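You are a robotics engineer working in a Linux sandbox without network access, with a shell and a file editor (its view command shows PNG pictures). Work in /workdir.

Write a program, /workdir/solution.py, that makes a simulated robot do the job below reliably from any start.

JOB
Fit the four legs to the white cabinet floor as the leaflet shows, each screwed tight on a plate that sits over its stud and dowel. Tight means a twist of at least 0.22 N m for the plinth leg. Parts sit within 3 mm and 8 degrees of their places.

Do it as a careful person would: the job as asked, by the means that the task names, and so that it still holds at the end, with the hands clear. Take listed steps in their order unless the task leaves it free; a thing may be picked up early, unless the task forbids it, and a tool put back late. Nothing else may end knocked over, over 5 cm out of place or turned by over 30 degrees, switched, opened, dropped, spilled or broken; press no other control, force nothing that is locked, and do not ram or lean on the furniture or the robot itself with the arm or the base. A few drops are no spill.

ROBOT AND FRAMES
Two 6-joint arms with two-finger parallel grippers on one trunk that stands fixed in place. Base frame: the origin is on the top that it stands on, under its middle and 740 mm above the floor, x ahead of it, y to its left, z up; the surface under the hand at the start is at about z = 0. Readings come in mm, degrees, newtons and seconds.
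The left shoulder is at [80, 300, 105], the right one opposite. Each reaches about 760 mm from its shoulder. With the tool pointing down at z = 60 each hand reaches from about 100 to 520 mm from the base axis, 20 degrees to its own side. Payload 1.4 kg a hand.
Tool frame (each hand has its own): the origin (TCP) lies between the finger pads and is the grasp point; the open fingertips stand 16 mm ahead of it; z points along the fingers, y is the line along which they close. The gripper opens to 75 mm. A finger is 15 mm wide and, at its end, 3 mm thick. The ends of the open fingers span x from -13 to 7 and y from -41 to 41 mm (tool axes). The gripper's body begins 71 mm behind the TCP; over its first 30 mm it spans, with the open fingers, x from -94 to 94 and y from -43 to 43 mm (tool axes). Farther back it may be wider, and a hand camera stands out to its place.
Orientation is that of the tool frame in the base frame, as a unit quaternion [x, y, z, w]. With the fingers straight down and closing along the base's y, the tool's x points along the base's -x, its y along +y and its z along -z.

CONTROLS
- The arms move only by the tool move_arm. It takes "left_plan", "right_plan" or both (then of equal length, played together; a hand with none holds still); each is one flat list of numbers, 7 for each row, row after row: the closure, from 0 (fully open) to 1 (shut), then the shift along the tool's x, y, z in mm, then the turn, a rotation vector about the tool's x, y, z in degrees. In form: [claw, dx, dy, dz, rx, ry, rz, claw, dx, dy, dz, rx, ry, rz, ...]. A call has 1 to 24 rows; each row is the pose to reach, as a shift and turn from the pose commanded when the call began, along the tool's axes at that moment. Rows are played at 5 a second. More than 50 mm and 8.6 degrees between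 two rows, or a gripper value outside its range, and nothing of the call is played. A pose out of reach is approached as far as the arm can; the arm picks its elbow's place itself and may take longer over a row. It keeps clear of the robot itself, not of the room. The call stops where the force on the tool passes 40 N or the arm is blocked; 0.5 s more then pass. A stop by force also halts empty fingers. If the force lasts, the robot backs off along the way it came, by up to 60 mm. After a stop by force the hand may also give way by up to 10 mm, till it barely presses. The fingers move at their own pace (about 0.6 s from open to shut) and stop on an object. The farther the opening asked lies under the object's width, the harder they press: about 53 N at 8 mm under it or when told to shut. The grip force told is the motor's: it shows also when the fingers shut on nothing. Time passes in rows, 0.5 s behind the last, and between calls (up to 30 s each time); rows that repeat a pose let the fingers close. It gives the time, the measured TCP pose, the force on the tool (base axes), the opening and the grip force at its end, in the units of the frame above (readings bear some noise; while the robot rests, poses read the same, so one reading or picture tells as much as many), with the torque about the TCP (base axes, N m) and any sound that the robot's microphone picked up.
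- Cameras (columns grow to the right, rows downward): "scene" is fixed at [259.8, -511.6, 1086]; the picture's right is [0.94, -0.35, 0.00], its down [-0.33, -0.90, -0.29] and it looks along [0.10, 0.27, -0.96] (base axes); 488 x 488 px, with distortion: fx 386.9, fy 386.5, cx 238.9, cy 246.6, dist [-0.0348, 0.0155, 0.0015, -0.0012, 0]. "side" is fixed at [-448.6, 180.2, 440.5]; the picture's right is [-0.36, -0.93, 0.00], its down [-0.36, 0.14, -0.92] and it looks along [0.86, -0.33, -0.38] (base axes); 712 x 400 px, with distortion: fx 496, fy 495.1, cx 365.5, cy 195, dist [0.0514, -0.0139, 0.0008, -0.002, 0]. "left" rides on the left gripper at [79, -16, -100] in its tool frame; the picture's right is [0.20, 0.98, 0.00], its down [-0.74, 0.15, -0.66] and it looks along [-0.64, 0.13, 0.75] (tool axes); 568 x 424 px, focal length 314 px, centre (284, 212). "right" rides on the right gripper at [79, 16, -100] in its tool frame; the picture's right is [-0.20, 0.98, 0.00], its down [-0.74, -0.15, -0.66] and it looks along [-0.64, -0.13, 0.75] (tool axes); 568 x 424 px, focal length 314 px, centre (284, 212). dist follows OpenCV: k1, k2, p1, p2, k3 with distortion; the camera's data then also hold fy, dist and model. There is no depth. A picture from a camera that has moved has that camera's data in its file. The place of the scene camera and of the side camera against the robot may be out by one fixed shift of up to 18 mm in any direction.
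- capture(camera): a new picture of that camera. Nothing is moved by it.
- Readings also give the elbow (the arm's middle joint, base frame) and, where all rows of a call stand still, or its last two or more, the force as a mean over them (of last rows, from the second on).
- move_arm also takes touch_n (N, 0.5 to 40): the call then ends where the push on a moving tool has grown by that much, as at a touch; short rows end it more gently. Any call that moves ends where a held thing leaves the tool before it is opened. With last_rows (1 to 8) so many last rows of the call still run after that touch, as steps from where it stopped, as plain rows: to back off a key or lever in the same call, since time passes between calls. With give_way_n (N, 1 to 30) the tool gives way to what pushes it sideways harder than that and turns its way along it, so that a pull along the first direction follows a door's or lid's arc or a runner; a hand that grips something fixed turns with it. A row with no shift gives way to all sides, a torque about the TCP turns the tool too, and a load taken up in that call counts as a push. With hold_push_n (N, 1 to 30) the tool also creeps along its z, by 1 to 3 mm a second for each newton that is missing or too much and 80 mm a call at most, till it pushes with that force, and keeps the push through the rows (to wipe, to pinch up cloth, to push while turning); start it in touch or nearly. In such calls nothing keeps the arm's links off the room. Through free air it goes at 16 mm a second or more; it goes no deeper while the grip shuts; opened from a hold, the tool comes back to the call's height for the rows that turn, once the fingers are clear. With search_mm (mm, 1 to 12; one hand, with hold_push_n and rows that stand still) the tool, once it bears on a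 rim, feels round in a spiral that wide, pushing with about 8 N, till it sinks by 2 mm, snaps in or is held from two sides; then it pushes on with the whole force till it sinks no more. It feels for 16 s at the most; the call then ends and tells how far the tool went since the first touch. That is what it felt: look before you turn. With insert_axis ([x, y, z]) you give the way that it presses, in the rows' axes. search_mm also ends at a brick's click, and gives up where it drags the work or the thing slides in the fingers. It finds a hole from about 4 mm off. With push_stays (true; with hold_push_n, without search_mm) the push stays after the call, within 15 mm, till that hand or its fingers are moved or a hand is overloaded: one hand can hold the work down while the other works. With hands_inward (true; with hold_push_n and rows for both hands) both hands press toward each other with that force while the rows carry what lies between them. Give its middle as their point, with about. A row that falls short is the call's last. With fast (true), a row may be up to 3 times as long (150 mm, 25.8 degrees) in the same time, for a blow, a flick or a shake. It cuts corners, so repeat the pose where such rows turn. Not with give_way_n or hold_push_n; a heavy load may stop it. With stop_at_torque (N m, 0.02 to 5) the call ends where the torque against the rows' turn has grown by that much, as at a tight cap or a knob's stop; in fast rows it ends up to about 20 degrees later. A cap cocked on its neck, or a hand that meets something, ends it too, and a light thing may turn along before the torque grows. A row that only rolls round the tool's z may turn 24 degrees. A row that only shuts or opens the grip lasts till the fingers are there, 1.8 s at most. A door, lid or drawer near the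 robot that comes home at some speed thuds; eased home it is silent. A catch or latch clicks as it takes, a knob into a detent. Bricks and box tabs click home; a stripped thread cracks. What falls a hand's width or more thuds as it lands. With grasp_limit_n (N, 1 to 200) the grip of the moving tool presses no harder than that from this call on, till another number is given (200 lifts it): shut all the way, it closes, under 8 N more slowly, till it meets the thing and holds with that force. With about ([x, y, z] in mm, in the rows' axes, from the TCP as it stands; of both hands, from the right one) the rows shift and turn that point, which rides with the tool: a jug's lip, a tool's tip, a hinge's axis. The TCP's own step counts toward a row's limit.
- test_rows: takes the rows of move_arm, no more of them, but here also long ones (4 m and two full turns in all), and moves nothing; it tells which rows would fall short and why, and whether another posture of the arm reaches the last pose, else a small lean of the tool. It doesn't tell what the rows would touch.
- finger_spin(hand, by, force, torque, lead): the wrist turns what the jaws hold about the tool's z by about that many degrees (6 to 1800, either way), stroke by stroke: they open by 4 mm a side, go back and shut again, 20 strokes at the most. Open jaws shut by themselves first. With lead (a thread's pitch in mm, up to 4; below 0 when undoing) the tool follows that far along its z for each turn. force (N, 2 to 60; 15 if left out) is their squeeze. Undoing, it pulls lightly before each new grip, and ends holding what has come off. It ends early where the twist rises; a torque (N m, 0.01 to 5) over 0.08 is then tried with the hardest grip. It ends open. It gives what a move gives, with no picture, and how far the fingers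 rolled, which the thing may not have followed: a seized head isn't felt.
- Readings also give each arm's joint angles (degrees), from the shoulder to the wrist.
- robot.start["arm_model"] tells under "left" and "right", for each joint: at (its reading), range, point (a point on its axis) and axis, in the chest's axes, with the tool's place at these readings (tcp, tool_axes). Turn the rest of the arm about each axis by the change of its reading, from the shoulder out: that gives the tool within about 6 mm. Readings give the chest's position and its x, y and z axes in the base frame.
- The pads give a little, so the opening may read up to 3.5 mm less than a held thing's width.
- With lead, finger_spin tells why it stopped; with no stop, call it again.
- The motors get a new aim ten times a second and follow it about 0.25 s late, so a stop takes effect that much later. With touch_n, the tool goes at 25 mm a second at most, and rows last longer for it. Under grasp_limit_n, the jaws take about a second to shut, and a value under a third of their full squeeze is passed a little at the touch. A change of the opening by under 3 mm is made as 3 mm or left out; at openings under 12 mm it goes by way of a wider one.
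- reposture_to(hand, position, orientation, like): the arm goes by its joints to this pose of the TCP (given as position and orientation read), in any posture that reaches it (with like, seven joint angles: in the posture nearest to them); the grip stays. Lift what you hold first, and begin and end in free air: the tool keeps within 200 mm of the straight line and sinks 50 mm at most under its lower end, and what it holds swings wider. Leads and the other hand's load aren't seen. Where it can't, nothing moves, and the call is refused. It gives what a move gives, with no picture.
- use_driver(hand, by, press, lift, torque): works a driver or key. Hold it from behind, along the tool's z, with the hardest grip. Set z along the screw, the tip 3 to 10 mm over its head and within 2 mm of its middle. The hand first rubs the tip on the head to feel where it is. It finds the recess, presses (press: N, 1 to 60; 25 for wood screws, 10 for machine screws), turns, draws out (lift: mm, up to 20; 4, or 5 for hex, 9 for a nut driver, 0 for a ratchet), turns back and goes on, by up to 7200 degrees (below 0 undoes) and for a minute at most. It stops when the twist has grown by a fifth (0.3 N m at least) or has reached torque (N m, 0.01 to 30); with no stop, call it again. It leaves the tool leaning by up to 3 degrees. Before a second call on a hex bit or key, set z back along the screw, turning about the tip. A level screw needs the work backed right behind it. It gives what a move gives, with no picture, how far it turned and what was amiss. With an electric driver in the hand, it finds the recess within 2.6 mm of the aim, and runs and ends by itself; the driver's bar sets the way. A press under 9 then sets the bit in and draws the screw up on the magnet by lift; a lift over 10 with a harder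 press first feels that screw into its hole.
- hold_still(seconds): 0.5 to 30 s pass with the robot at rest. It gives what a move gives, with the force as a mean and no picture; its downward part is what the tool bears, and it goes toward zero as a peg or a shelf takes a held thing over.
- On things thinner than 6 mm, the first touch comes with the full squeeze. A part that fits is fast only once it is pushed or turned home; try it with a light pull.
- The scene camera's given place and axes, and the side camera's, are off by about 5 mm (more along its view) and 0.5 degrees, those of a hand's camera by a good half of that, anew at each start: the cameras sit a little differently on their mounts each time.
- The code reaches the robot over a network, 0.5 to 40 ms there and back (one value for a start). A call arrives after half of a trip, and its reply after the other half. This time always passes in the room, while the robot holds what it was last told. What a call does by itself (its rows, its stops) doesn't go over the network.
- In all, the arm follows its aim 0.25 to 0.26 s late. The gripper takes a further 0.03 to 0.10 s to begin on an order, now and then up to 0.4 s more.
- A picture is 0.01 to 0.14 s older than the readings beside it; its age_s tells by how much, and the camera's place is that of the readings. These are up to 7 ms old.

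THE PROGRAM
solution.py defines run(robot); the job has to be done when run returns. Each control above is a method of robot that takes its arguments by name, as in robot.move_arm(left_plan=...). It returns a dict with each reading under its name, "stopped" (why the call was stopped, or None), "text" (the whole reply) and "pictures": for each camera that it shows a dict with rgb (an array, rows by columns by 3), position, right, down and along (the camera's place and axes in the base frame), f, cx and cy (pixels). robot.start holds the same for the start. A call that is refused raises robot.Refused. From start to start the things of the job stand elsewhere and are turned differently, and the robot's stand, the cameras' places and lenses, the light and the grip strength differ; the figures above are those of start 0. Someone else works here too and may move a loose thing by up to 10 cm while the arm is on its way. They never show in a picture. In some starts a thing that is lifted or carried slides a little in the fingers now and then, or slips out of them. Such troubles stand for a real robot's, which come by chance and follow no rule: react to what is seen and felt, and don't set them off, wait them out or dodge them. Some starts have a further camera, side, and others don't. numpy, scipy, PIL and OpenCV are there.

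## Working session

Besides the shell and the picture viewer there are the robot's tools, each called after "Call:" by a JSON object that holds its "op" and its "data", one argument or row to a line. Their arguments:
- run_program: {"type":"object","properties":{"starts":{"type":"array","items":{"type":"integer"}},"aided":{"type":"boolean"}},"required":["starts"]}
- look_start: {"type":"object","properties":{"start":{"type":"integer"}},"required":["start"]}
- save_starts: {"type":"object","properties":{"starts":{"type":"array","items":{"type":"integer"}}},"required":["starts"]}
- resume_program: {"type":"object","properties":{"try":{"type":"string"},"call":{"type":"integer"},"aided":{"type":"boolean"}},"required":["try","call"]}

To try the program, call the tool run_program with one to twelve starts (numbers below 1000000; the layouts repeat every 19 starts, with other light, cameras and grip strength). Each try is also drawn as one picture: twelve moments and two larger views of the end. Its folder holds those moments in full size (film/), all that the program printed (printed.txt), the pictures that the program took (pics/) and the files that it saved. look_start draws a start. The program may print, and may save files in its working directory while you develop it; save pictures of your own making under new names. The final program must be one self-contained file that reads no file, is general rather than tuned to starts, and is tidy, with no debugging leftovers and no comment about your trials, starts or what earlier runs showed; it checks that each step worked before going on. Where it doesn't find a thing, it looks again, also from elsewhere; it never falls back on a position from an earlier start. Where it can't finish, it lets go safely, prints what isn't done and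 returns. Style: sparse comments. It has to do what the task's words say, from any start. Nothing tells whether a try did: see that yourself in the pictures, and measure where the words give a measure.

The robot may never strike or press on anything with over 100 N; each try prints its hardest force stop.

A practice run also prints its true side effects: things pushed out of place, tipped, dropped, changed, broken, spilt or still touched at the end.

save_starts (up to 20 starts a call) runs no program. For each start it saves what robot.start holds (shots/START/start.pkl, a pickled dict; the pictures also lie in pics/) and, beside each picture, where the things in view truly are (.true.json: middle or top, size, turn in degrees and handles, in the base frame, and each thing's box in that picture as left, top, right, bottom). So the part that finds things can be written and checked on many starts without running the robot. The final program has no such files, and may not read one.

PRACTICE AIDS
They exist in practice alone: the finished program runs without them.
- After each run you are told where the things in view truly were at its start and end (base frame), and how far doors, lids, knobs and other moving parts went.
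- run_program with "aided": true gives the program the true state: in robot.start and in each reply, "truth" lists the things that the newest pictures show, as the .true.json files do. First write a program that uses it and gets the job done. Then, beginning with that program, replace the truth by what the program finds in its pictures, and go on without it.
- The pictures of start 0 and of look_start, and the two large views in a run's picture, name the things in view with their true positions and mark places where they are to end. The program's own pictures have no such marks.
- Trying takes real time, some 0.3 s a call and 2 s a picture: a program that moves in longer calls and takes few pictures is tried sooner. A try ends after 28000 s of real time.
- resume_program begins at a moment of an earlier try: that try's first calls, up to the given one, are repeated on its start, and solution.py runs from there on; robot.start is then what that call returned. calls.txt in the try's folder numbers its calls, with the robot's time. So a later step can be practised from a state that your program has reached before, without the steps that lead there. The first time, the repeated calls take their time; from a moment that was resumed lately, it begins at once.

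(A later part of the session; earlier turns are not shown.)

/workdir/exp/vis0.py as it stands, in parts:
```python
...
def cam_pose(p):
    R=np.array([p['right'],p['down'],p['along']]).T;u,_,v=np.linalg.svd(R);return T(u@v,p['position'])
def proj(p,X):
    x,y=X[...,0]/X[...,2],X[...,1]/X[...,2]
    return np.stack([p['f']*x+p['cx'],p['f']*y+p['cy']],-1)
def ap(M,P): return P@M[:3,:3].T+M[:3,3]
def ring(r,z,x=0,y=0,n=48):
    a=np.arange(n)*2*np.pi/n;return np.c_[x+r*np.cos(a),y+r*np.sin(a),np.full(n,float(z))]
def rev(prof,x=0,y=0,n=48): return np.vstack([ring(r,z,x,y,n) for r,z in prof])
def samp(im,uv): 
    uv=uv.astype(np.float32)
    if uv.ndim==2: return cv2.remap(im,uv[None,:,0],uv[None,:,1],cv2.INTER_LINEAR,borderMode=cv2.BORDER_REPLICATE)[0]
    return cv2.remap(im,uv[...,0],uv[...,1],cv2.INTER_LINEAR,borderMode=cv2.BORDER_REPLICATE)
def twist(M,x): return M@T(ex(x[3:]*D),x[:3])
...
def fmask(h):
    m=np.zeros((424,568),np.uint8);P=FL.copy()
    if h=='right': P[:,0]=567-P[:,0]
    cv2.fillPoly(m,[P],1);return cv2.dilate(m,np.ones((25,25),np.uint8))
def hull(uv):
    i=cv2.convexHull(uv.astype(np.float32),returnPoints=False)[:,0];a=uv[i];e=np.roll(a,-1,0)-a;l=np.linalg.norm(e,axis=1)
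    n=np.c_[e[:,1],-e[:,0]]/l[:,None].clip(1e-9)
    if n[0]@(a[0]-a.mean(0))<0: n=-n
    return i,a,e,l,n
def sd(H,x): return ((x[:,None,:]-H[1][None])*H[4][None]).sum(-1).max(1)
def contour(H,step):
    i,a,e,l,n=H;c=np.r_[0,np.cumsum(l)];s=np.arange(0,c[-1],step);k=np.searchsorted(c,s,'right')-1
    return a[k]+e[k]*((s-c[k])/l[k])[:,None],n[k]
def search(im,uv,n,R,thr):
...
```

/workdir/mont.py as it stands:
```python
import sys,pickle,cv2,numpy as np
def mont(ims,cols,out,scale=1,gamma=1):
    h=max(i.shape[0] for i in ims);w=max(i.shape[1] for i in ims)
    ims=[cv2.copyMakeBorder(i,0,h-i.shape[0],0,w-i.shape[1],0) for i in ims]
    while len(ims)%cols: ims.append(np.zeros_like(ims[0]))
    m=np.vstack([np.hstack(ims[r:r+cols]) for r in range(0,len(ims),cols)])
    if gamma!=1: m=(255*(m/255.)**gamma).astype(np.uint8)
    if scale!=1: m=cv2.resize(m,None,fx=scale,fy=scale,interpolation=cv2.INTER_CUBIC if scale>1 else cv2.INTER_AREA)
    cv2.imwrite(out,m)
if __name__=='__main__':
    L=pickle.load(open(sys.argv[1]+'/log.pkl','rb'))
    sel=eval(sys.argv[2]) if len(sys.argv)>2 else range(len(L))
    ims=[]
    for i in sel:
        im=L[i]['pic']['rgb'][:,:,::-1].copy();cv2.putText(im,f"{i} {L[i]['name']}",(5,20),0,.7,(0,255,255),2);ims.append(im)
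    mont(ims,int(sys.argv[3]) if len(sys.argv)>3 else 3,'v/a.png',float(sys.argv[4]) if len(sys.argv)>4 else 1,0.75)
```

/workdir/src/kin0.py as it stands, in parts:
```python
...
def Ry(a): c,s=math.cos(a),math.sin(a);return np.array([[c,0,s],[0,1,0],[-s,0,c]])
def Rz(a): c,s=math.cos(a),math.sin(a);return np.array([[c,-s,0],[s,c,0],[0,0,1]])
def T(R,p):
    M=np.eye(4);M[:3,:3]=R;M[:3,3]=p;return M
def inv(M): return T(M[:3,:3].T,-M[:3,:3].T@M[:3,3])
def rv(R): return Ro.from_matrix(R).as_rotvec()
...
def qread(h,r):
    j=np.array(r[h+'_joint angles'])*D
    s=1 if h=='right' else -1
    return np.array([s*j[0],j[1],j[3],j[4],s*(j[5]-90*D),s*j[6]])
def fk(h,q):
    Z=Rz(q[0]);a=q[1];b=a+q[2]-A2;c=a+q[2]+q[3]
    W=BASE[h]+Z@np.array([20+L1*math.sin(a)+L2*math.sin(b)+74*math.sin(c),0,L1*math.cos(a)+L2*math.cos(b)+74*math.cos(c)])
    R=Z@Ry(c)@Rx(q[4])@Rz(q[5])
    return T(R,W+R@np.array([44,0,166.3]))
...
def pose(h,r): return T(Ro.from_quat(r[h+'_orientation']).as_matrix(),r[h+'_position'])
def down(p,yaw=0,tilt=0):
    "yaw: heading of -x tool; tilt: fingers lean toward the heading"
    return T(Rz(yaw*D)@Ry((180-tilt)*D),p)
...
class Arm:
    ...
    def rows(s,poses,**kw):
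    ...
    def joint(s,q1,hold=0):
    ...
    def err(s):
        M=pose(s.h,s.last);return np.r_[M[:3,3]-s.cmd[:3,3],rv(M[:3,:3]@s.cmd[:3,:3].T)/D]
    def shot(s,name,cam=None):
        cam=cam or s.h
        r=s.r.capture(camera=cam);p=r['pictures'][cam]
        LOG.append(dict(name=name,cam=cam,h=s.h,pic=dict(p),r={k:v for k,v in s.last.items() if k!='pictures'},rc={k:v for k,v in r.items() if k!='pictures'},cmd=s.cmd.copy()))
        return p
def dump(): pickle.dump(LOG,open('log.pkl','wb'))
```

```bash
cd /workdir; cat > exp/kc3.py <<'E'
from kc import *
for run,h in (('004_start28','left'),('004_start47','left'),('004_start47','right')):
    Es=[e for e in E if e['run']==run and e['cam']==h]
    a=[];b=[]
    for e in Es:
        P=pose(h,e['r']);F=fk(h,qread(h,e['r']));C=inv(P)@cam_pose(e['pic'])
        a.append(np.r_[P[:3,3]-F[:3,3],rv(P[:3,:3]@F[:3,:3].T)/D]);b.append(np.r_[C[:3,3],rv(C[:3,:3])/D])
    print(run,h,'pose-fk',np.mean(a,0),np.std(a,0),'cam in tool',np.mean(b,0),np.std(b,0))
    if run=='004_start28': print(np.array(a)[:8])
E
time python3 exp/kc3.py
```

```text
004_start28 left pose-fk [ 0.01 -0.06  0.03 -0.02 -0.    0.01] [0.24 0.2  0.22 0.05 0.06 0.04] cam in tool [  78.49  -15.99 -100.87  -34.35  -27.97   74.75] [0.75 0.76 0.26 0.05 0.06 0.04]
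[[ 0.41  0.02  0.58 -0.06 -0.08  0.  ]
 [ 0.04 -0.18  0.14 -0.14  0.05  0.04]
 [-0.07 -0.13  0.16 -0.01 -0.04  0.04]
 [-0.01 -0.02  0.09 -0.07 -0.01  0.06]
 [ 0.03 -0.42  0.17 -0.01  0.04 -0.03]
 [ 0.23 -0.27 -0.11 -0.03 -0.03 -0.08]
 [-0.33  0.26  0.18 -0.06 -0.03  0.01]
 [-0.16 -0.08 -0.22  0.01 -0.04 -0.04]]
004_start47 left pose-fk [ 0.02  0.06 -0.02  0.02 -0.   -0.  ] [0.2  0.15 0.16 0.05 0.04 0.06] cam in tool [  78.63  -15.98 -100.89  -34.33  -27.97   74.64] [0.77 0.55 0.21 0.08 0.07 0.05]
004_start47 right pose-fk [ 0.04  0.03  0.02  0.   -0.02 -0.01] [0.21 0.22 0.3  0.06 0.06 0.06] cam in tool [ 78.76  16.48 -99.98 -29.52 -36.21  96.84] [0.26 0.24 0.22 0.11 0.08 0.05]
real	0m0.345s
user	0m0.457s
sys	0m0.079s
```

```bash
cd /workdir; cat > exp/kc3.py <<'E'
from kc import *
for run in ('004_start28','004_start9','004_start47'):
  for h in ('left','right'):
    Es=[e for e in E if e['run']==run and e['cam']==h]
    A=[];b=[]
    for e in Es:
        P=pose(h,e['r']);A.append(np.c_[P[:3,:3],np.eye(3)]);b.append(e['pic']['position']-P[:3,3])
    A=np.vstack(A);b=np.concatenate(b);x=np.linalg.lstsq(A,b)[0];print(run,h,x,(A@x-b).reshape(-1,3).std(0))
for i in range(12):
    s=pickle.load(open(f'shots/{i}/start.pkl','rb'))
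    print(i,[ (inv(pose(h,s))@cam_pose(s['pictures'][h]))[:3,3] for h in ('left','right')], [ rv((inv(pose(h,s))@cam_pose(s['pictures'][h]))[:3,:3])/D for h in ('left','right')])
E
time python3 exp/kc3.py
```

```text
004_start28 left [  78.7   -16.35 -100.14    0.91   -0.01    1.  ] [0.2  0.19 0.16]
004_start28 right [  78.69   16.34 -100.2    -0.2    -0.14   -0.31] [0.16 0.2  0.15]
004_start9 left [  78.68  -16.32 -100.39    0.22   -0.81    0.63] [0.17 0.22 0.18]
004_start9 right [  78.69   16.27 -100.31   -0.17    0.23   -0.31] [0.23 0.16 0.22]
004_start47 left [  78.72  -16.32 -100.01    0.74    0.25    1.07] [0.13 0.19 0.17]
004_start47 right [  78.63   16.4  -100.05   -0.14   -0.27   -0.18] [0.12 0.09 0.23]
0 [array([  79.56,  -16.6 , -100.88]), array([ 78.73,  16.24, -99.87])] [array([-34.34, -28.  ,  74.68]), array([-29.61, -36.27,  96.8 ])]
1 [array([  79.64,  -16.21, -101.72]), array([ 78.1 ,  16.76, -99.94])] [array([-34.26, -27.95,  74.68]), array([-29.47, -36.33,  96.82])]
2 [array([  78.43,  -15.81, -100.79]), array([ 78.9 ,  15.86, -99.82])] [array([-34.48, -27.99,  74.69]), array([-29.67, -36.29,  96.82])]
3 [array([  77.92,  -16.26, -101.1 ]), array([ 78.92,  16.4 , -99.97])] [array([-34.45, -27.98,  74.66]), array([-29.58, -36.33,  96.84])]
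4 [array([  77.78,  -16.16, -101.6 ]), array([  78.91,   16.26, -100.01])] [array([-34.29, -28.  ,  74.85]), array([-29.39, -36.32,  96.98])]
5 [array([  79.28,  -15.95, -101.37]), array([ 78.32,  16.5 , -99.94])] [array([-34.36, -27.96,  74.77]), array([-29.4 , -36.26,  96.83])]
6 [array([  78.66,  -15.21, -101.18]), array([ 78.6 ,  16.46, -99.74])] [array([-34.35, -28.02,  74.69]), array([-29.51, -36.46,  96.84])]
7 [array([  77.75,  -15.8 , -100.88]), array([ 78.83,  16.3 , -99.72])] [array([-34.3 , -27.95,  74.66]), array([-29.48, -36.35,  96.83])]
8 [array([  78.63,  -17.36, -100.87]), array([ 79.13,  16.7 , -99.94])] [array([-34.45, -28.05,  74.56]), array([-29.61, -36.31,  96.77])]
9 [array([  78.14,  -17.21, -101.31]), array([ 78.67,  16.45, -99.84])] [array([-34.39, -27.9 ,  74.79]), array([-29.5 , -36.31,  96.88])]
10 [array([  78.26,  -15.96, -101.17]), array([  78.72,   15.8 , -100.14])] [array([-34.35, -27.93,  74.82]), array([-29.43, -36.19,  96.9 ])]
11 [array([  79.25,  -17.61, -101.57]), array([ 78.6 ,  17.06, -99.84])] [array([-34.4 , -27.88,  74.64]), array([-29.5 , -36.29,  96.78])]
real	0m0.351s
user	0m0.476s
sys	0m0.071s
```

```bash
cd /workdir; cat > exp/ba3.py <<'E'
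from vis0 import *
from scipy.optimize import least_squares
L=pickle.load(open('runs/003_start28/log.pkl','rb'))
def plate(g): return [np.vstack([rev([(g['R'],0),(g['R'],g['t'])]),rev([(g['r'],0),(g['r'],g['t'])],34)]),rev([(g['b'],g['t']),(g['b'],g['h'])])],[(ring(g['hr'],g['h']),1),(ring(g['dr'],g['t'],34),-1),(ring(g['dr'],0,34),-1)]
def leg(g): return [rev([(g['r']-g['c0'],0),(g['r'],g['c0']),(g['r'],g['z0'])]),rev([(g['r'],g['z0']),(g['R'],g['z1']),(g['R'],g['z2']),(g['R2'],g['z3'])]),rev([(g['rr'],g['za']),(g['rr'],g['zb'])])],[]
def corr(e,M,model,R):
    p=e['pic'];B=p['rgb'][:,:,0].astype(np.float32);m=fmask('left');out=[];Ps,Hs=model
    HH=[hull(proj(p,ap(M,P))) for P in Ps]
    for k,H in enumerate(HH):
        if k==2: continue
        uv,n=contour(H,2);ok=samp(m,uv)==0
        for j,G in enumerate(HH):
            if j!=k: ok&=sd(G,uv)>1.5
        if not ok.any(): continue
        x,ok=search(B,uv[ok],n[ok],R,15);out.append((k,x[ok]))
    HH=[hull(proj(p,ap(M,P))) for P,s in Hs]
    for k,H in enumerate(HH):
        uv,n=contour(H,1.5);ok=np.ones(len(uv),bool)
        if k>0: ok=sd(HH[3-k],uv)<-.5
        if not ok.any(): continue
        x,ok=search(B*Hs[k][1],uv[ok],n[ok],min(R,3),8);out.append((len(Ps)+k,x[ok]))
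    return out
def res(e,M,model,C):
    P=model[0]+[h[0] for h in model[1]];return np.concatenate([sd(hull(proj(e['pic'],ap(M,P[k]))),x) for k,x in C])
def run(fn,g,names,views,M0):
    Es=[L[i] for i in views];Ms=[inv(cam_pose(e['pic']))@M0 for e in Es]
    for R in (14,10,6,3,2,2,2):
        Cs=[corr(e,M,fn(g),R) for e,M in zip(Es,Ms)];nn=names if R<5 else []
        def un(x):
            h=dict(g);h.update({n:g[n]+v for n,v in zip(nn,x[6*len(Es):])});return h,[twist(M,x[6*i:6*i+6]) for i,M in enumerate(Ms)]
        def f(x):
            h,N=un(x);mo=fn(h);return np.concatenate([res(e,M,mo,C) for e,M,C in zip(Es,N,Cs)]+[x*(1 if R>5 else .3)])
        s=least_squares(f,np.zeros(6*len(Es)+len(nn)),loss='cauchy',f_scale=R/5,max_nfev=12);g,Ms=un(s.x)
    print({k:round(float(v),2) for k,v in g.items()},np.median(np.abs(s.fun)))
    ims=[]
    for e,M in zip(Es,Ms):
        W=cam_pose(e['pic'])@M;print(W[:3,3],W[:3,2])
        im=cv2.resize((255*(e['pic']['rgb'][:,:,::-1]/255.)**.6).astype(np.uint8),None,fx=3,fy=3,interpolation=cv2.INTER_CUBIC);mo=fn(g)
        for P in mo[0]+[h[0] for h in mo[1]]:
            for u in contour(hull(proj(e['pic'],ap(M,P))),3)[0]: cv2.circle(im,tuple(((u*3+1)*16).astype(int)),10,(0,0,255),-1,cv2.LINE_AA,4)
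        c=(proj(e['pic'],ap(M,np.vstack(mo[0]))).min(0)+proj(e['pic'],ap(M,np.vstack(mo[0]))).max(0))*1.5;x,y=c.astype(int);ims.append(im[max(0,y-260):y+260,x-280:x+280])
    return ims
a=run(plate,dict(R=26,r=11,t=4,b=19,h=18,hr=5.5,dr=4.8),['R','r','t','b','h','hr','dr'],[4,5,6,7],T(Rz(125*D),[286+9.5*.574,444-9.5*.819,0]))
Rl=Rz(165*D)@Ry(82*D)
b=run(leg,dict(r=16,c0=1,z0=64,z1=68,z2=82,z3=85,R=24,R2=21,rr=17.5,za=46,zb=60),['r','z0','z1','z2','R','R2'],[8,9,10,11],T(Rl,np.array([260,310,20])-Rl[:,2]*42.5))
mont([a[1],a[2],a[3],b[1],b[2],b[3]],3,'v/a.png')
E
time python3 exp/ba3.py
```

```text
{'R': 25.94, 'r': 11.1, 't': 3.78, 'b': 18.98, 'h': 17.5, 'hr': 5.32, 'dr': 4.53} 0.08381473661531734
[294.94 441.07  -0.3 ] [-0.01 -0.01  1.  ]
[294.17 441.37  -0.04] [-0.01 -0.02  1.  ]
[291.89 444.04   0.95] [-0.01 -0.03  1.  ]
[294.19 437.41   0.08] [-0.01 -0.01  1.  ]
{'r': 14.24, 'c0': 1.0, 'z0': 66.02, 'z1': 70.99, 'z2': 83.43, 'z3': 85.0, 'R': 22.89, 'R2': 21.89, 'rr': 17.5, 'za': 46.0, 'zb': 60.0} 0.1632119942921748
[304.56 298.7   17.56] [-0.97  0.2   0.15]
[304.04 298.64  17.1 ] [-0.97  0.21  0.14]
[305.61 303.29  16.55] [-0.97  0.2   0.13]
[302.51 297.52  16.65] [-0.96  0.22  0.15]
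real	0m5.731s
user	0m10.882s
sys	0m0.112s
```

View /workdir/v/a.png

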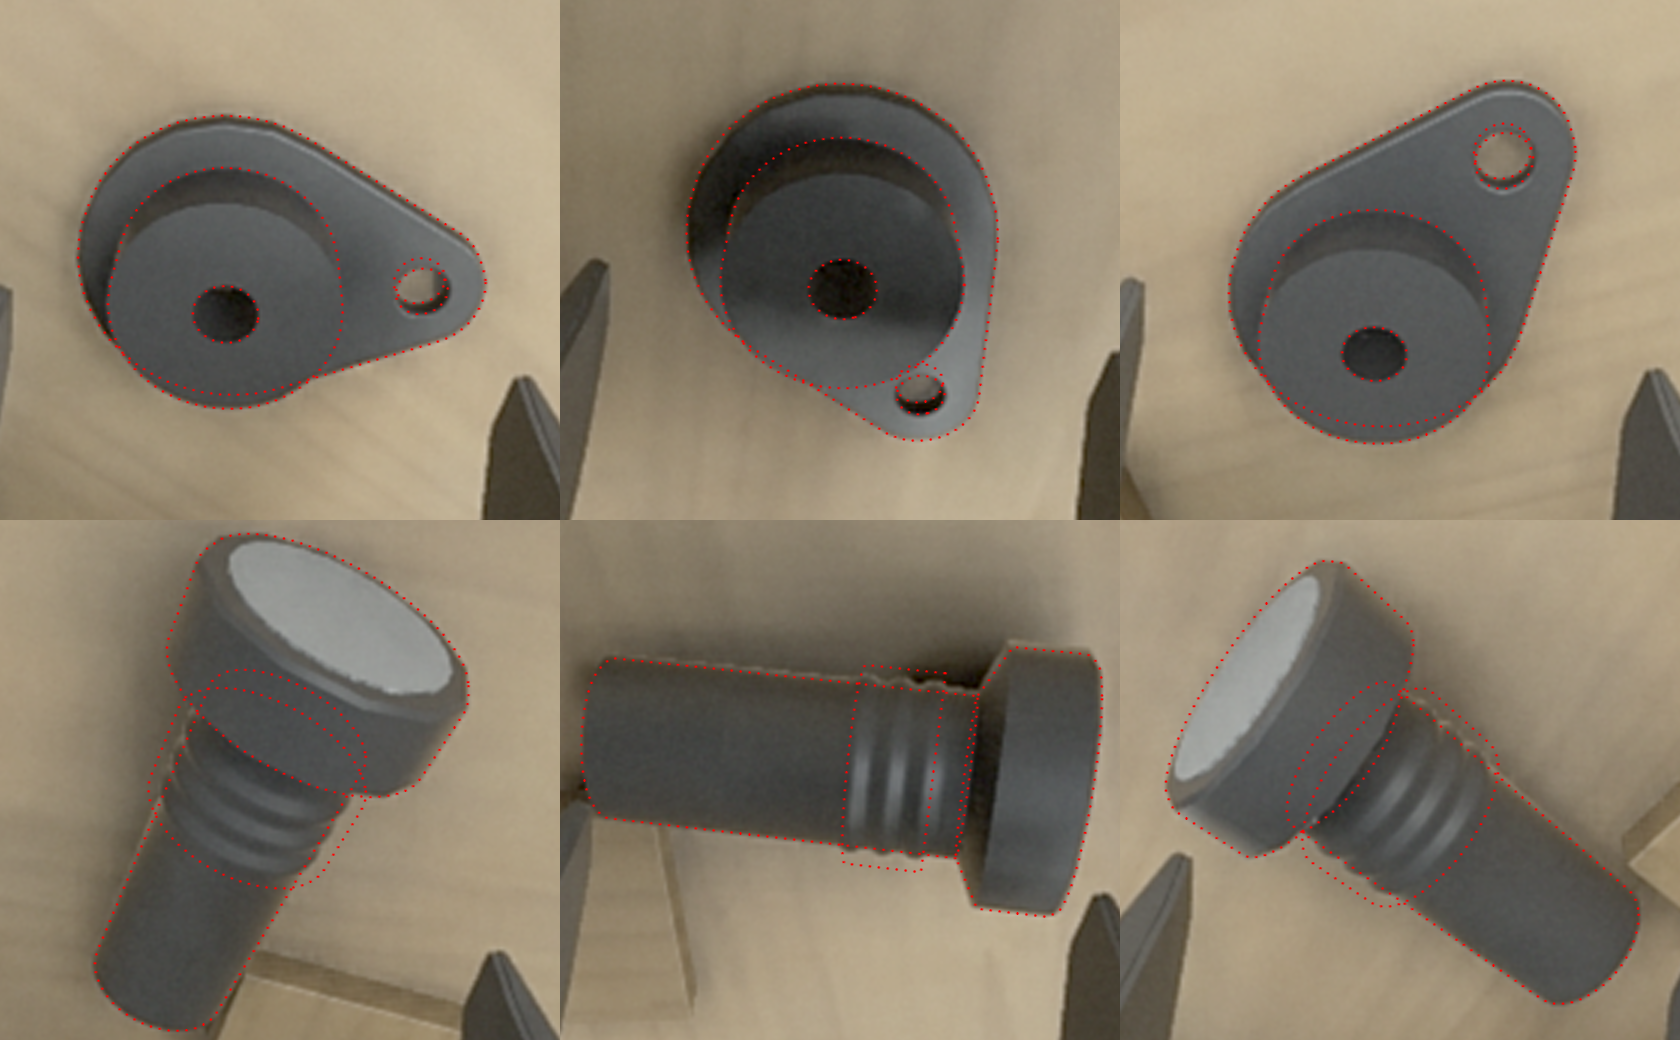

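```bash
cd /workdir; cat > exp/e3.py <<'E'
def run(robot):
    L=Arm(robot,'left');R=Arm(robot,'right')
    for a,sg in ((L,1),(R,-1)):
        a.joint(down([270,30+sg*60,75],-sg*70),hold=1)
        for c in (0,.3,.55,.8,1):
            a.claw=c;a.rows([a.cmd]*5);a.shot('c%.2f'%c);print(c,a.last[a.h+'_opening'],a.last[a.h+'_grasp_force'])
        a.claw=0
        M=a.cmd.copy()
        for ax in range(3):
            out=[]
            for k in list(range(1,7))+list(range(5,-3,-1)):
                N=M.copy();N[ax,3]+=k*.7;a.rows([N]);out.append(a.last[a.h+'_position'][ax]-M[ax,3])
            print(a.h,ax,np.array(out))
        for t in range(3):
            a.last=robot.hold_still(seconds=1);print(a.err())
        a.joint(down([300,300*sg,170]))
    dump()
E
cat src/kin0.py exp/e3.py > solution.py
```

```text
(no output)
```

Call:
{"op": "run_program", "data": {
  "starts": [28]
}}

```text
start 28: the program ran to its end; ended at 100 s after 114 calls; force stops 0; side effects: none; picture: runs/005_start28/film.png
truly, at the start (base frame, mm): leg plate middle [286.0, 444.0, 9.0], turned 125.0 degrees; leg plate middle [157.0, 206.0, 9.0], turned 47.0 degrees; leg plate middle [127.0, -110.0, 9.0], turned 24.0 degrees; leg plate middle [250.0, -234.0, 9.0], turned -176.0 degrees; plinth leg middle [260.0, 310.0, 20.0], turned -105.0 degrees; plinth leg middle [555.0, 265.0, 20.0], turned 149.0 degrees; plinth leg middle [332.0, -320.0, 20.0], turned -20.0 degrees; plinth leg middle [533.0, -248.0, 20.0], turned -135.0 degrees; leg stand middle [372.0, 338.0, 13.0], turned -97.0 degrees; leg stand middle [379.0, -372.0, 13.0], turned -68.0 degrees; leaflet middle [551.0, -6.0, 133.0], turned -100.0 degrees; brad box middle [670.0, -530.0, 18.0],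 turned -73.0 degrees; pine offcut middle [670.0, 610.0, 10.0], turned -121.0 degrees
truly, at the end (base frame, mm): leg plate middle [286.0, 444.0, 9.0], turned 125.0 degrees; leg plate middle [157.0, 206.0, 9.0], turned 47.0 degrees; leg plate middle [127.0, -110.0, 9.0], turned 24.0 degrees; leg plate middle [250.0, -234.0, 9.0], turned -176.0 degrees; plinth leg middle [260.0, 310.0, 20.0], turned -105.0 degrees; plinth leg middle [555.0, 265.0, 20.0], turned 149.0 degrees; plinth leg middle [332.0, -320.0, 20.0], turned -20.0 degrees; plinth leg middle [533.0, -248.0, 20.0], turned -135.0 degrees; leg stand middle [372.0, 338.0, 13.0], turned -97.0 degrees; leg stand middle [379.0, -372.0, 13.0], turned -68.0 degrees; leaflet middle [551.0, -6.0, 133.0], turned -100.0 degrees
0 75.0 0.0
0.3 52.9 0.1
0.55 34.0 0.0
0.8 15.0 0.0
1 0.0 41.5
left 0 [ 1.5  1.6  2.4  2.9  3.3  3.5  3.5  3.3  2.8  1.7  1.   1.   1.  -0.8]
left 1 [ 0.7  1.   1.2  1.7  2.8  3.1  2.8  2.8  2.3  2.3  0.6  0.6 -0.5 -1.5]
left 2 [-0.3 -0.4 -0.1  0.3 -0.1  1.3  1.3  1.3  0.7  0.3  0.1 -0.1 -1.4 -1.7]
[ 0.1  -0.1  -0.4   0.16  0.03 -0.05]
[ 0.1  -0.1  -0.4   0.16  0.03 -0.05]
[ 0.1  -0.1  -0.4   0.16  0.03 -0.05]
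0 75.0 0.0
0.3 52.9 0.1
0.55 34.0 0.1
0.8 15.0 0.1
1 0.0 40.2
right 0 [0.  1.1 2.5 2.9 3.7 4.6 4.3 3.9 3.4 1.9 2.  1.4 1.4 0.1]
right 1 [-0.1  0.4  0.3  0.3  1.5  2.5  2.4  2.2  2.2  1.5  1.2 -0.1 -0.2 -0.6]
right 2 [-1.1 -0.6 -0.6 -0.4 -0.4  1.3  1.4  1.4  1.4 -0.4 -1.5 -2.  -2.1 -2.4]
[-0.9  -0.7  -1.   -0.13  0.19  0.05]
[-0.9  -0.7  -1.   -0.13  0.19  0.05]
[-0.9  -0.7  -1.   -0.13  0.19  0.05]
```

```bash
cd /workdir; cat runs/005_start28/printed.txt | head -20; python3 - <<'E'
from mont import *
L=pickle.load(open('runs/005_start28/log.pkl','rb'))
ims=[]
for i in (0,2):
    im=cv2.resize((255*(L[i]['pic']['rgb'][120:,:,::-1]/255.)**.55).astype(np.uint8),None,fx=2.5,fy=2.5,interpolation=cv2.INTER_CUBIC)
    for x in range(0,568,50):
        for y in range(150,424,50): cv2.circle(im,(int(x*2.5+.75),int((y-120)*2.5+.75)),2,(0,0,255),-1)
        cv2.putText(im,str(x),(int(x*2.5),15),0,.5,(0,0,255))
    for y in range(150,424,50): cv2.putText(im,str(y),(5,int((y-120)*2.5)),0,.5,(0,0,255))
    ims.append(im)
mont(ims,1,'v/a.png')
E
```

```text
0 75.0 0.0
0.3 52.9 0.1
0.55 34.0 0.0
0.8 15.0 0.0
1 0.0 41.5
left 0 [ 1.5  1.6  2.4  2.9  3.3  3.5  3.5  3.3  2.8  1.7  1.   1.   1.  -0.8]
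left 1 [ 0.7  1.   1.2  1.7  2.8  3.1  2.8  2.8  2.3  2.3  0.6  0.6 -0.5 -1.5]
left 2 [-0.3 -0.4 -0.1  0.3 -0.1  1.3  1.3  1.3  0.7  0.3  0.1 -0.1 -1.4 -1.7]
[ 0.1  -0.1  -0.4   0.16  0.03 -0.05]
[ 0.1  -0.1  -0.4   0.16  0.03 -0.05]
[ 0.1  -0.1  -0.4   0.16  0.03 -0.05]
0 75.0 0.0
0.3 52.9 0.1
0.55 34.0 0.1
0.8 15.0 0.1
1 0.0 40.2
right 0 [0.  1.1 2.5 2.9 3.7 4.6 4.3 3.9 3.4 1.9 2.  1.4 1.4 0.1]
right 1 [-0.1  0.4  0.3  0.3  1.5  2.5  2.4  2.2  2.2  1.5  1.2 -0.1 -0.2 -0.6]
right 2 [-1.1 -0.6 -0.6 -0.4 -0.4  1.3  1.4  1.4  1.4 -0.4 -1.5 -2.  -2.1 -2.4]
[-0.9  -0.7  -1.   -0.13  0.19  0.05]
```

View /workdir/v/a.png

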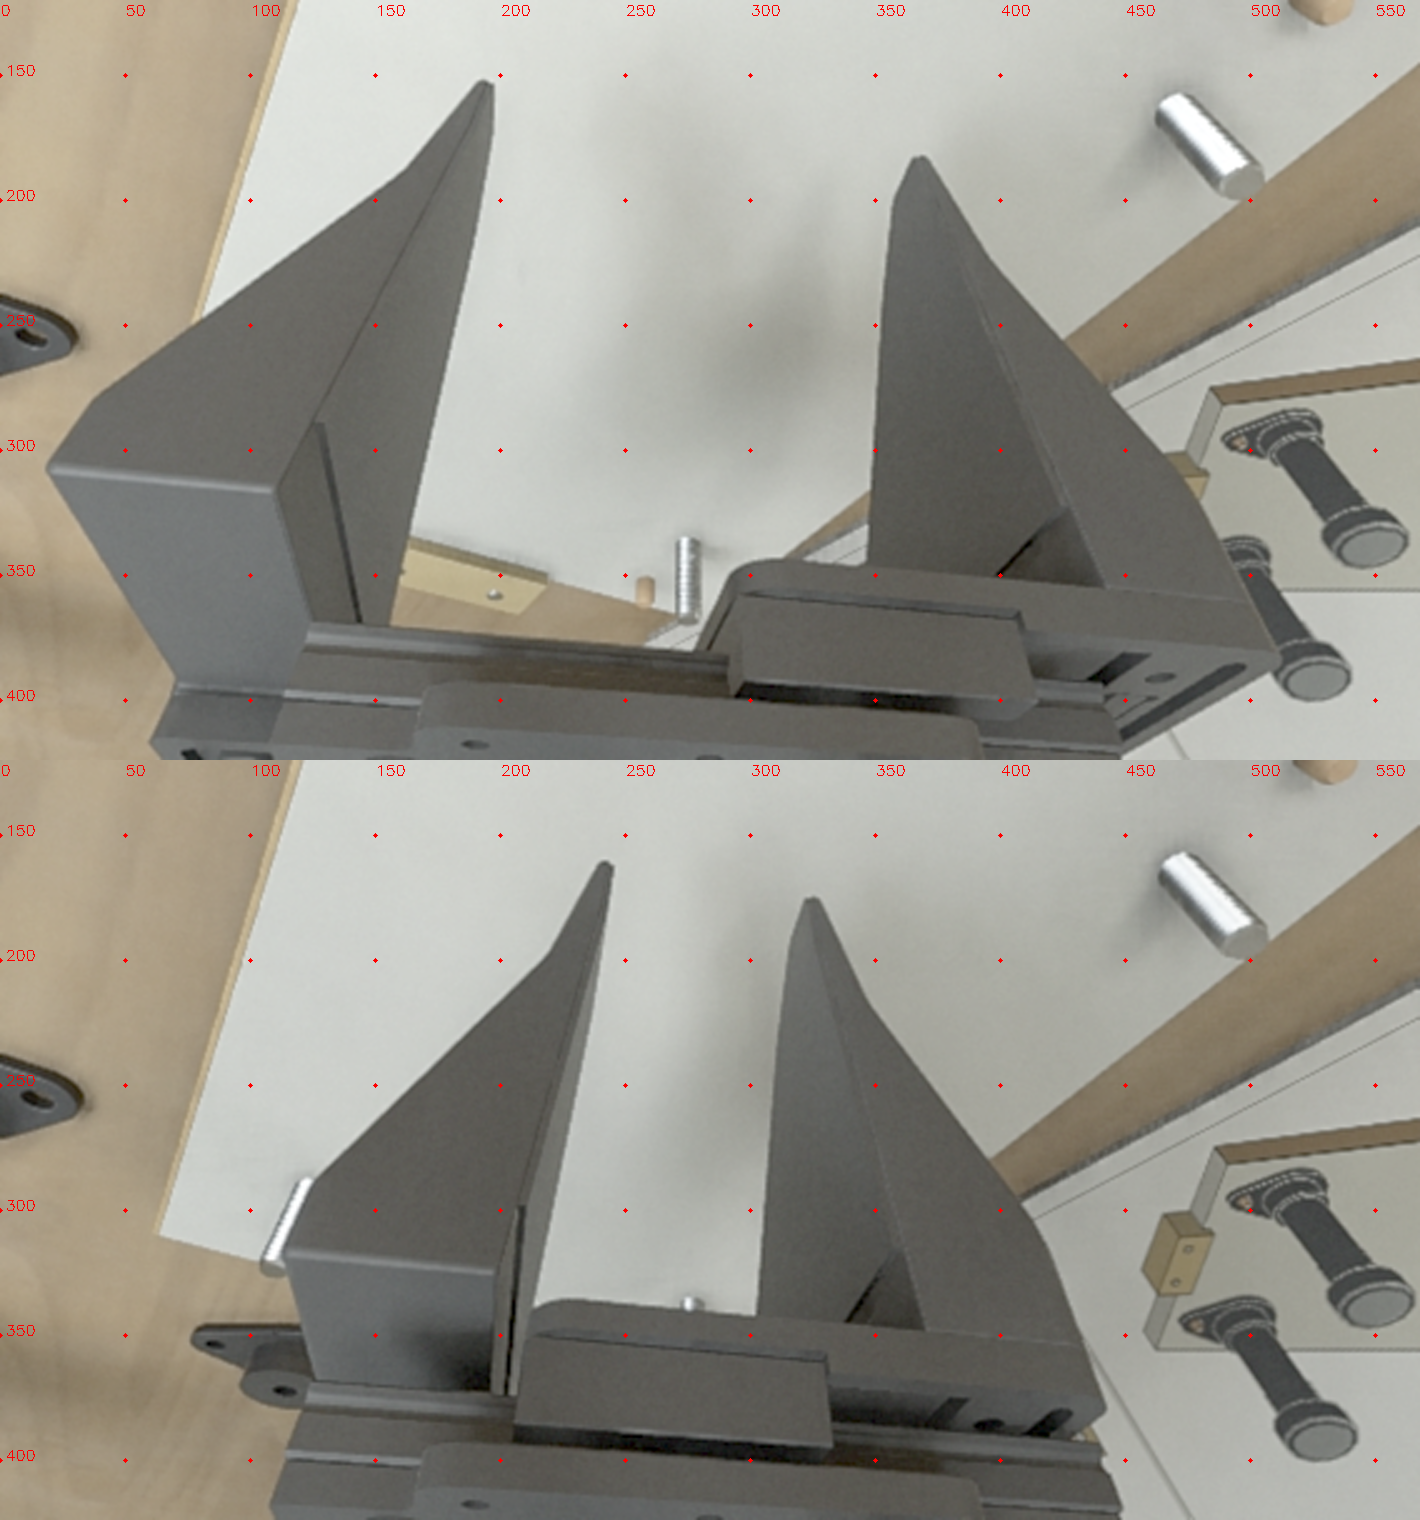

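```bash
cd /workdir; cat > exp/fg.py <<'E'
from vis0 import *
R=np.array([[.2023,-.7386,-.6431],[.9793,.1525,.133],[0,-.6567,.7541]]);c=np.array([78.68+1.2,-16.33,-100.15-2.8])
def ray(x,y): d=R@[(x/2.5-.3-284)/313.8,(y/2.5-.3+120-212)/313.8,1];return d
def tri(a,b,s):
    d1,d2=ray(*a),ray(b[0],b[1]-760);t=np.linalg.lstsq(np.c_[d1,-d2],np.array([0,s*20.5,0]))[0];return c+d1*t[0]
def onp(a,y): d=ray(*a);return c+d*(y-c[1])/d[1]
for n,a,b in [('tipo',(478,84),(599,863)),('tipi',(493,86),(613,865)),('knee',(405,173),(548,958)),('sh',(92,400),(311,1188)),('oc',(48,468),(284,1250)),('ic',(276,489),(495,1270))]: print('L',n,tri(a,b,-1))
for n,a,b in [('tipo',(927,158),(819,899)),('tipi',(914,158),(807,899)),('far',(894,197),(791,938)),('knee',(992,262),(869,1003)),('sh',(1195,497),(1047,1238)),('oc',(1279,663),(1106,1408))]: print('R',n,tri(a,b,1))
for a in [(914,158),(894,197),(886,270),(876,420),(868,560),(1060,505),(1104,586),(965,290)]: print(onp(a,37.5))
E
python3 exp/fg.py
```

```text
L tipo [  4.75 -41.07  13.67]
L tipi [  4.58 -38.66  14.13]
L knee [  4.51 -45.67 -12.35]
L sh [  6.18 -62.79 -56.03]
L oc [  5.34 -62.9  -63.04]
L ic [  5.3  -43.19 -62.77]
R tipo [ 5.65 39.3  13.66]
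R tipi [ 4.34 37.57 14.95]
R far [-4.9  37.06 14.64]
R knee [  5.11  44.75 -12.24]
R sh [  2.82  62.77 -49.71]
R oc [  3.28  62.21 -69.69]
[ 4.43 37.5  14.8 ]
[-5.61 37.5  15.62]
[-15.21  37.5    5.08]
[-31.58  37.5  -17.69]
[-45.02  37.5  -37.46]
[  9.7   37.5  -57.58]
[ 11.82  37.5  -67.47]
[  6.07  37.5  -20.85]
```

```bash
cd /workdir; cat > exp/fg2.py <<'E'
from vis0 import *
from scipy.optimize import least_squares
CAM={'left':T(np.array([[.2023,-.7386,-.6431],[.9793,.1525,.133],[0,-.6567,.7541]]),[78.68,-16.33,-100.15]),'right':T(np.array([[-.2023,-.7386,-.6431],[.9793,-.1525,-.133],[0,-.6567,.7541]]),[78.68,16.33,-100.15])}
G=dict(xa=5,xb=-5.5,zt=15.3,tt=2.3,zk=-12.3,tk=7.6,xk=-27.5,tb=25.3,xf=-55,gy=37.5)
def model(g):
    out=[]
    for s in (-1,1):
        y=g['gy'];lv=[[(g['xa'],y,g['zt']),(g['xa'],y+g['tt'],g['zt']),(g['xb'],y,g['zt']),(g['xb'],y+g['tt'],g['zt'])],[(g['xa'],y,g['zk']),(g['xa'],y+g['tk'],g['zk']),(g['xk'],y,g['zk'])],[(g['xa'],y,-52),(g['xa'],y+g['tb'],-52),(g['xf'],y,-52)]]
        out+=[np.array(lv[0]+lv[1])*[1,s,1],np.array(lv[1]+lv[2])*[1,s,1]]
    return out
def corr(p,M,g,R):
    B=p['rgb'][:,:,0].astype(np.float32);out=[];HH=[hull(proj(p,ap(M,P))) for P in model(g)]
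    for k,H in enumerate(HH):
        uv,n=contour(H,2 if k%2==0 else 4);ok=(sd(HH[k^1],uv)>1)&(uv[:,1]<265)
        x,ok=search(B,uv[ok],n[ok],R,15);out.append(x[ok])
    return out
def res(p,M,g,C): return np.concatenate([sd(hull(proj(p,ap(M,P))),x) for P,x in zip(model(g),C)])
E=[]
for i in range(39):
    s=pickle.load(open(f'shots/{i}/start.pkl','rb'))
    for h in CAM: E.append(dict(p=s['pictures'][h],h=h,t=np.zeros(3),i=i))
Mo=lambda e,t:inv(T(np.eye(3),t)@CAM[e['h']])
names=['xa','xb','zt','tt','zk','tk','xk','tb','xf'];g=dict(G)
for R in (14,8,4,2,2,2,2):
    S=np.eye(len(names))*1;b=np.array([g[n]-G[n] for n in names],float)
    for e in E:
        C=corr(e['p'],Mo(e,e['t']),g,R);e['n']=sum(map(len,C))
        s=least_squares(lambda t:np.r_[res(e['p'],Mo(e,t),g,C),t*.3],e['t'],loss='cauchy',f_scale=R/5);e['t']=s.x;e['q']=np.median(np.abs(s.fun))
        if R>4: continue
        r=res(e['p'],Mo(e,e['t']),g,C);w=1/np.sqrt(1+(r/.4)**2);J=[(res(e['p'],Mo(e,e['t']+.01*np.eye(3)[k]),g,C)-r)/.01 for k in range(3)]+[(res(e['p'],Mo(e,e['t']),{**g,n:g[n]+.01},C)-r)/.01 for n in names]
        J=np.array(J).T*w[:,None];r=r*w;A=J[:,:3].T@J[:,:3]+np.eye(3)*.3;B=J[:,:3].T@J[:,3:];Ai=np.linalg.inv(A)
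        S+=J[:,3:].T@J[:,3:]-B.T@Ai@B;b+=J[:,3:].T@r-B.T@Ai@(J[:,:3].T@r+.3*e['t'])
    if R<=4:
        for n,v in zip(names,-np.linalg.solve(S,b)): g[n]+=v
    print({k:round(float(v),2) for k,v in g.items()})
for h in CAM:
    t=np.array([e['t'] for e in E if e['h']==h]);print(h,t.mean(0),t.std(0),np.abs(t).max(0))
print([(e['i'],e['h'],e['t'].round(1).tolist()) for e in E if e['i'] in (9,28)]);print(np.array([e['q'] for e in E]),min(e['n'] for e in E))
E
python3 exp/fg2.py
```

```text
{'xa': 5.0, 'xb': -5.5, 'zt': 15.3, 'tt': 2.3, 'zk': -12.3, 'tk': 7.6, 'xk': -27.5, 'tb': 25.3, 'xf': -55.0, 'gy': 37.5}
{'xa': 5.0, 'xb': -5.5, 'zt': 15.3, 'tt': 2.3, 'zk': -12.3, 'tk': 7.6, 'xk': -27.5, 'tb': 25.3, 'xf': -55.0, 'gy': 37.5}
{'xa': 6.07, 'xb': -5.18, 'zt': 15.2, 'tt': 2.56, 'zk': -12.08, 'tk': 7.56, 'xk': -27.24, 'tb': 24.57, 'xf': -54.48, 'gy': 37.5}
{'xa': 6.23, 'xb': -5.27, 'zt': 15.01, 'tt': 2.58, 'zk': -12.23, 'tk': 7.49, 'xk': -27.47, 'tb': 24.5, 'xf': -54.74, 'gy': 37.5}
{'xa': 6.24, 'xb': -5.37, 'zt': 15.01, 'tt': 2.62, 'zk': -12.15, 'tk': 7.49, 'xk': -27.56, 'tb': 24.33, 'xf': -54.8, 'gy': 37.5}
{'xa': 6.24, 'xb': -5.41, 'zt': 14.95, 'tt': 2.63, 'zk': -12.15, 'tk': 7.48, 'xk': -27.6, 'tb': 24.22, 'xf': -54.85, 'gy': 37.5}
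{'xa': 6.24, 'xb': -5.44, 'zt': 14.88, 'tt': 2.64, 'zk': -12.18, 'tk': 7.48, 'xk': -27.6, 'tb': 24.14, 'xf': -54.86, 'gy': 37.5}
left [ 0.31  0.32 -0.24] [2.28 1.45 3.26] [ 5.95  3.65 13.27]
right [-0.35  0.51  0.5 ] [2.68 2.23 2.42] [5.61 4.89 7.65]
[(9, 'left', [-1.5, 1.8, 1.4]), (9, 'right', [-0.8, 0.6, 0.4]), (28, 'left', [1.7, 0.8, -1.7]), (28, 'right', [-1.1, -2.8, 0.8])]
[0.14 0.18 0.1  0.16 0.21 0.18 0.14 0.11 0.13 0.09 0.25 0.12 0.17 0.21 0.13 0.16 0.18 0.09 0.09 0.11 0.16 0.13 0.13 0.12 0.17 0.2  0.08 0.29 0.14 0.24 0.13 0.09 0.2
 0.15 0.12 0.08 0.18 0.16 0.11 0.08 0.13 0.19 0.16 0.11 0.16 0.18 0.11 0.17 0.12 0.22 0.18 0.21 0.12 0.09 0.21 0.11 0.18 0.28 0.11 0.26 0.11 0.11 0.12 0.15 0.3  0.15
 0.27 0.22 0.19 0.12 0.23 0.11 0.14 0.21 0.18 0.18 0.13 0.27] 80
```

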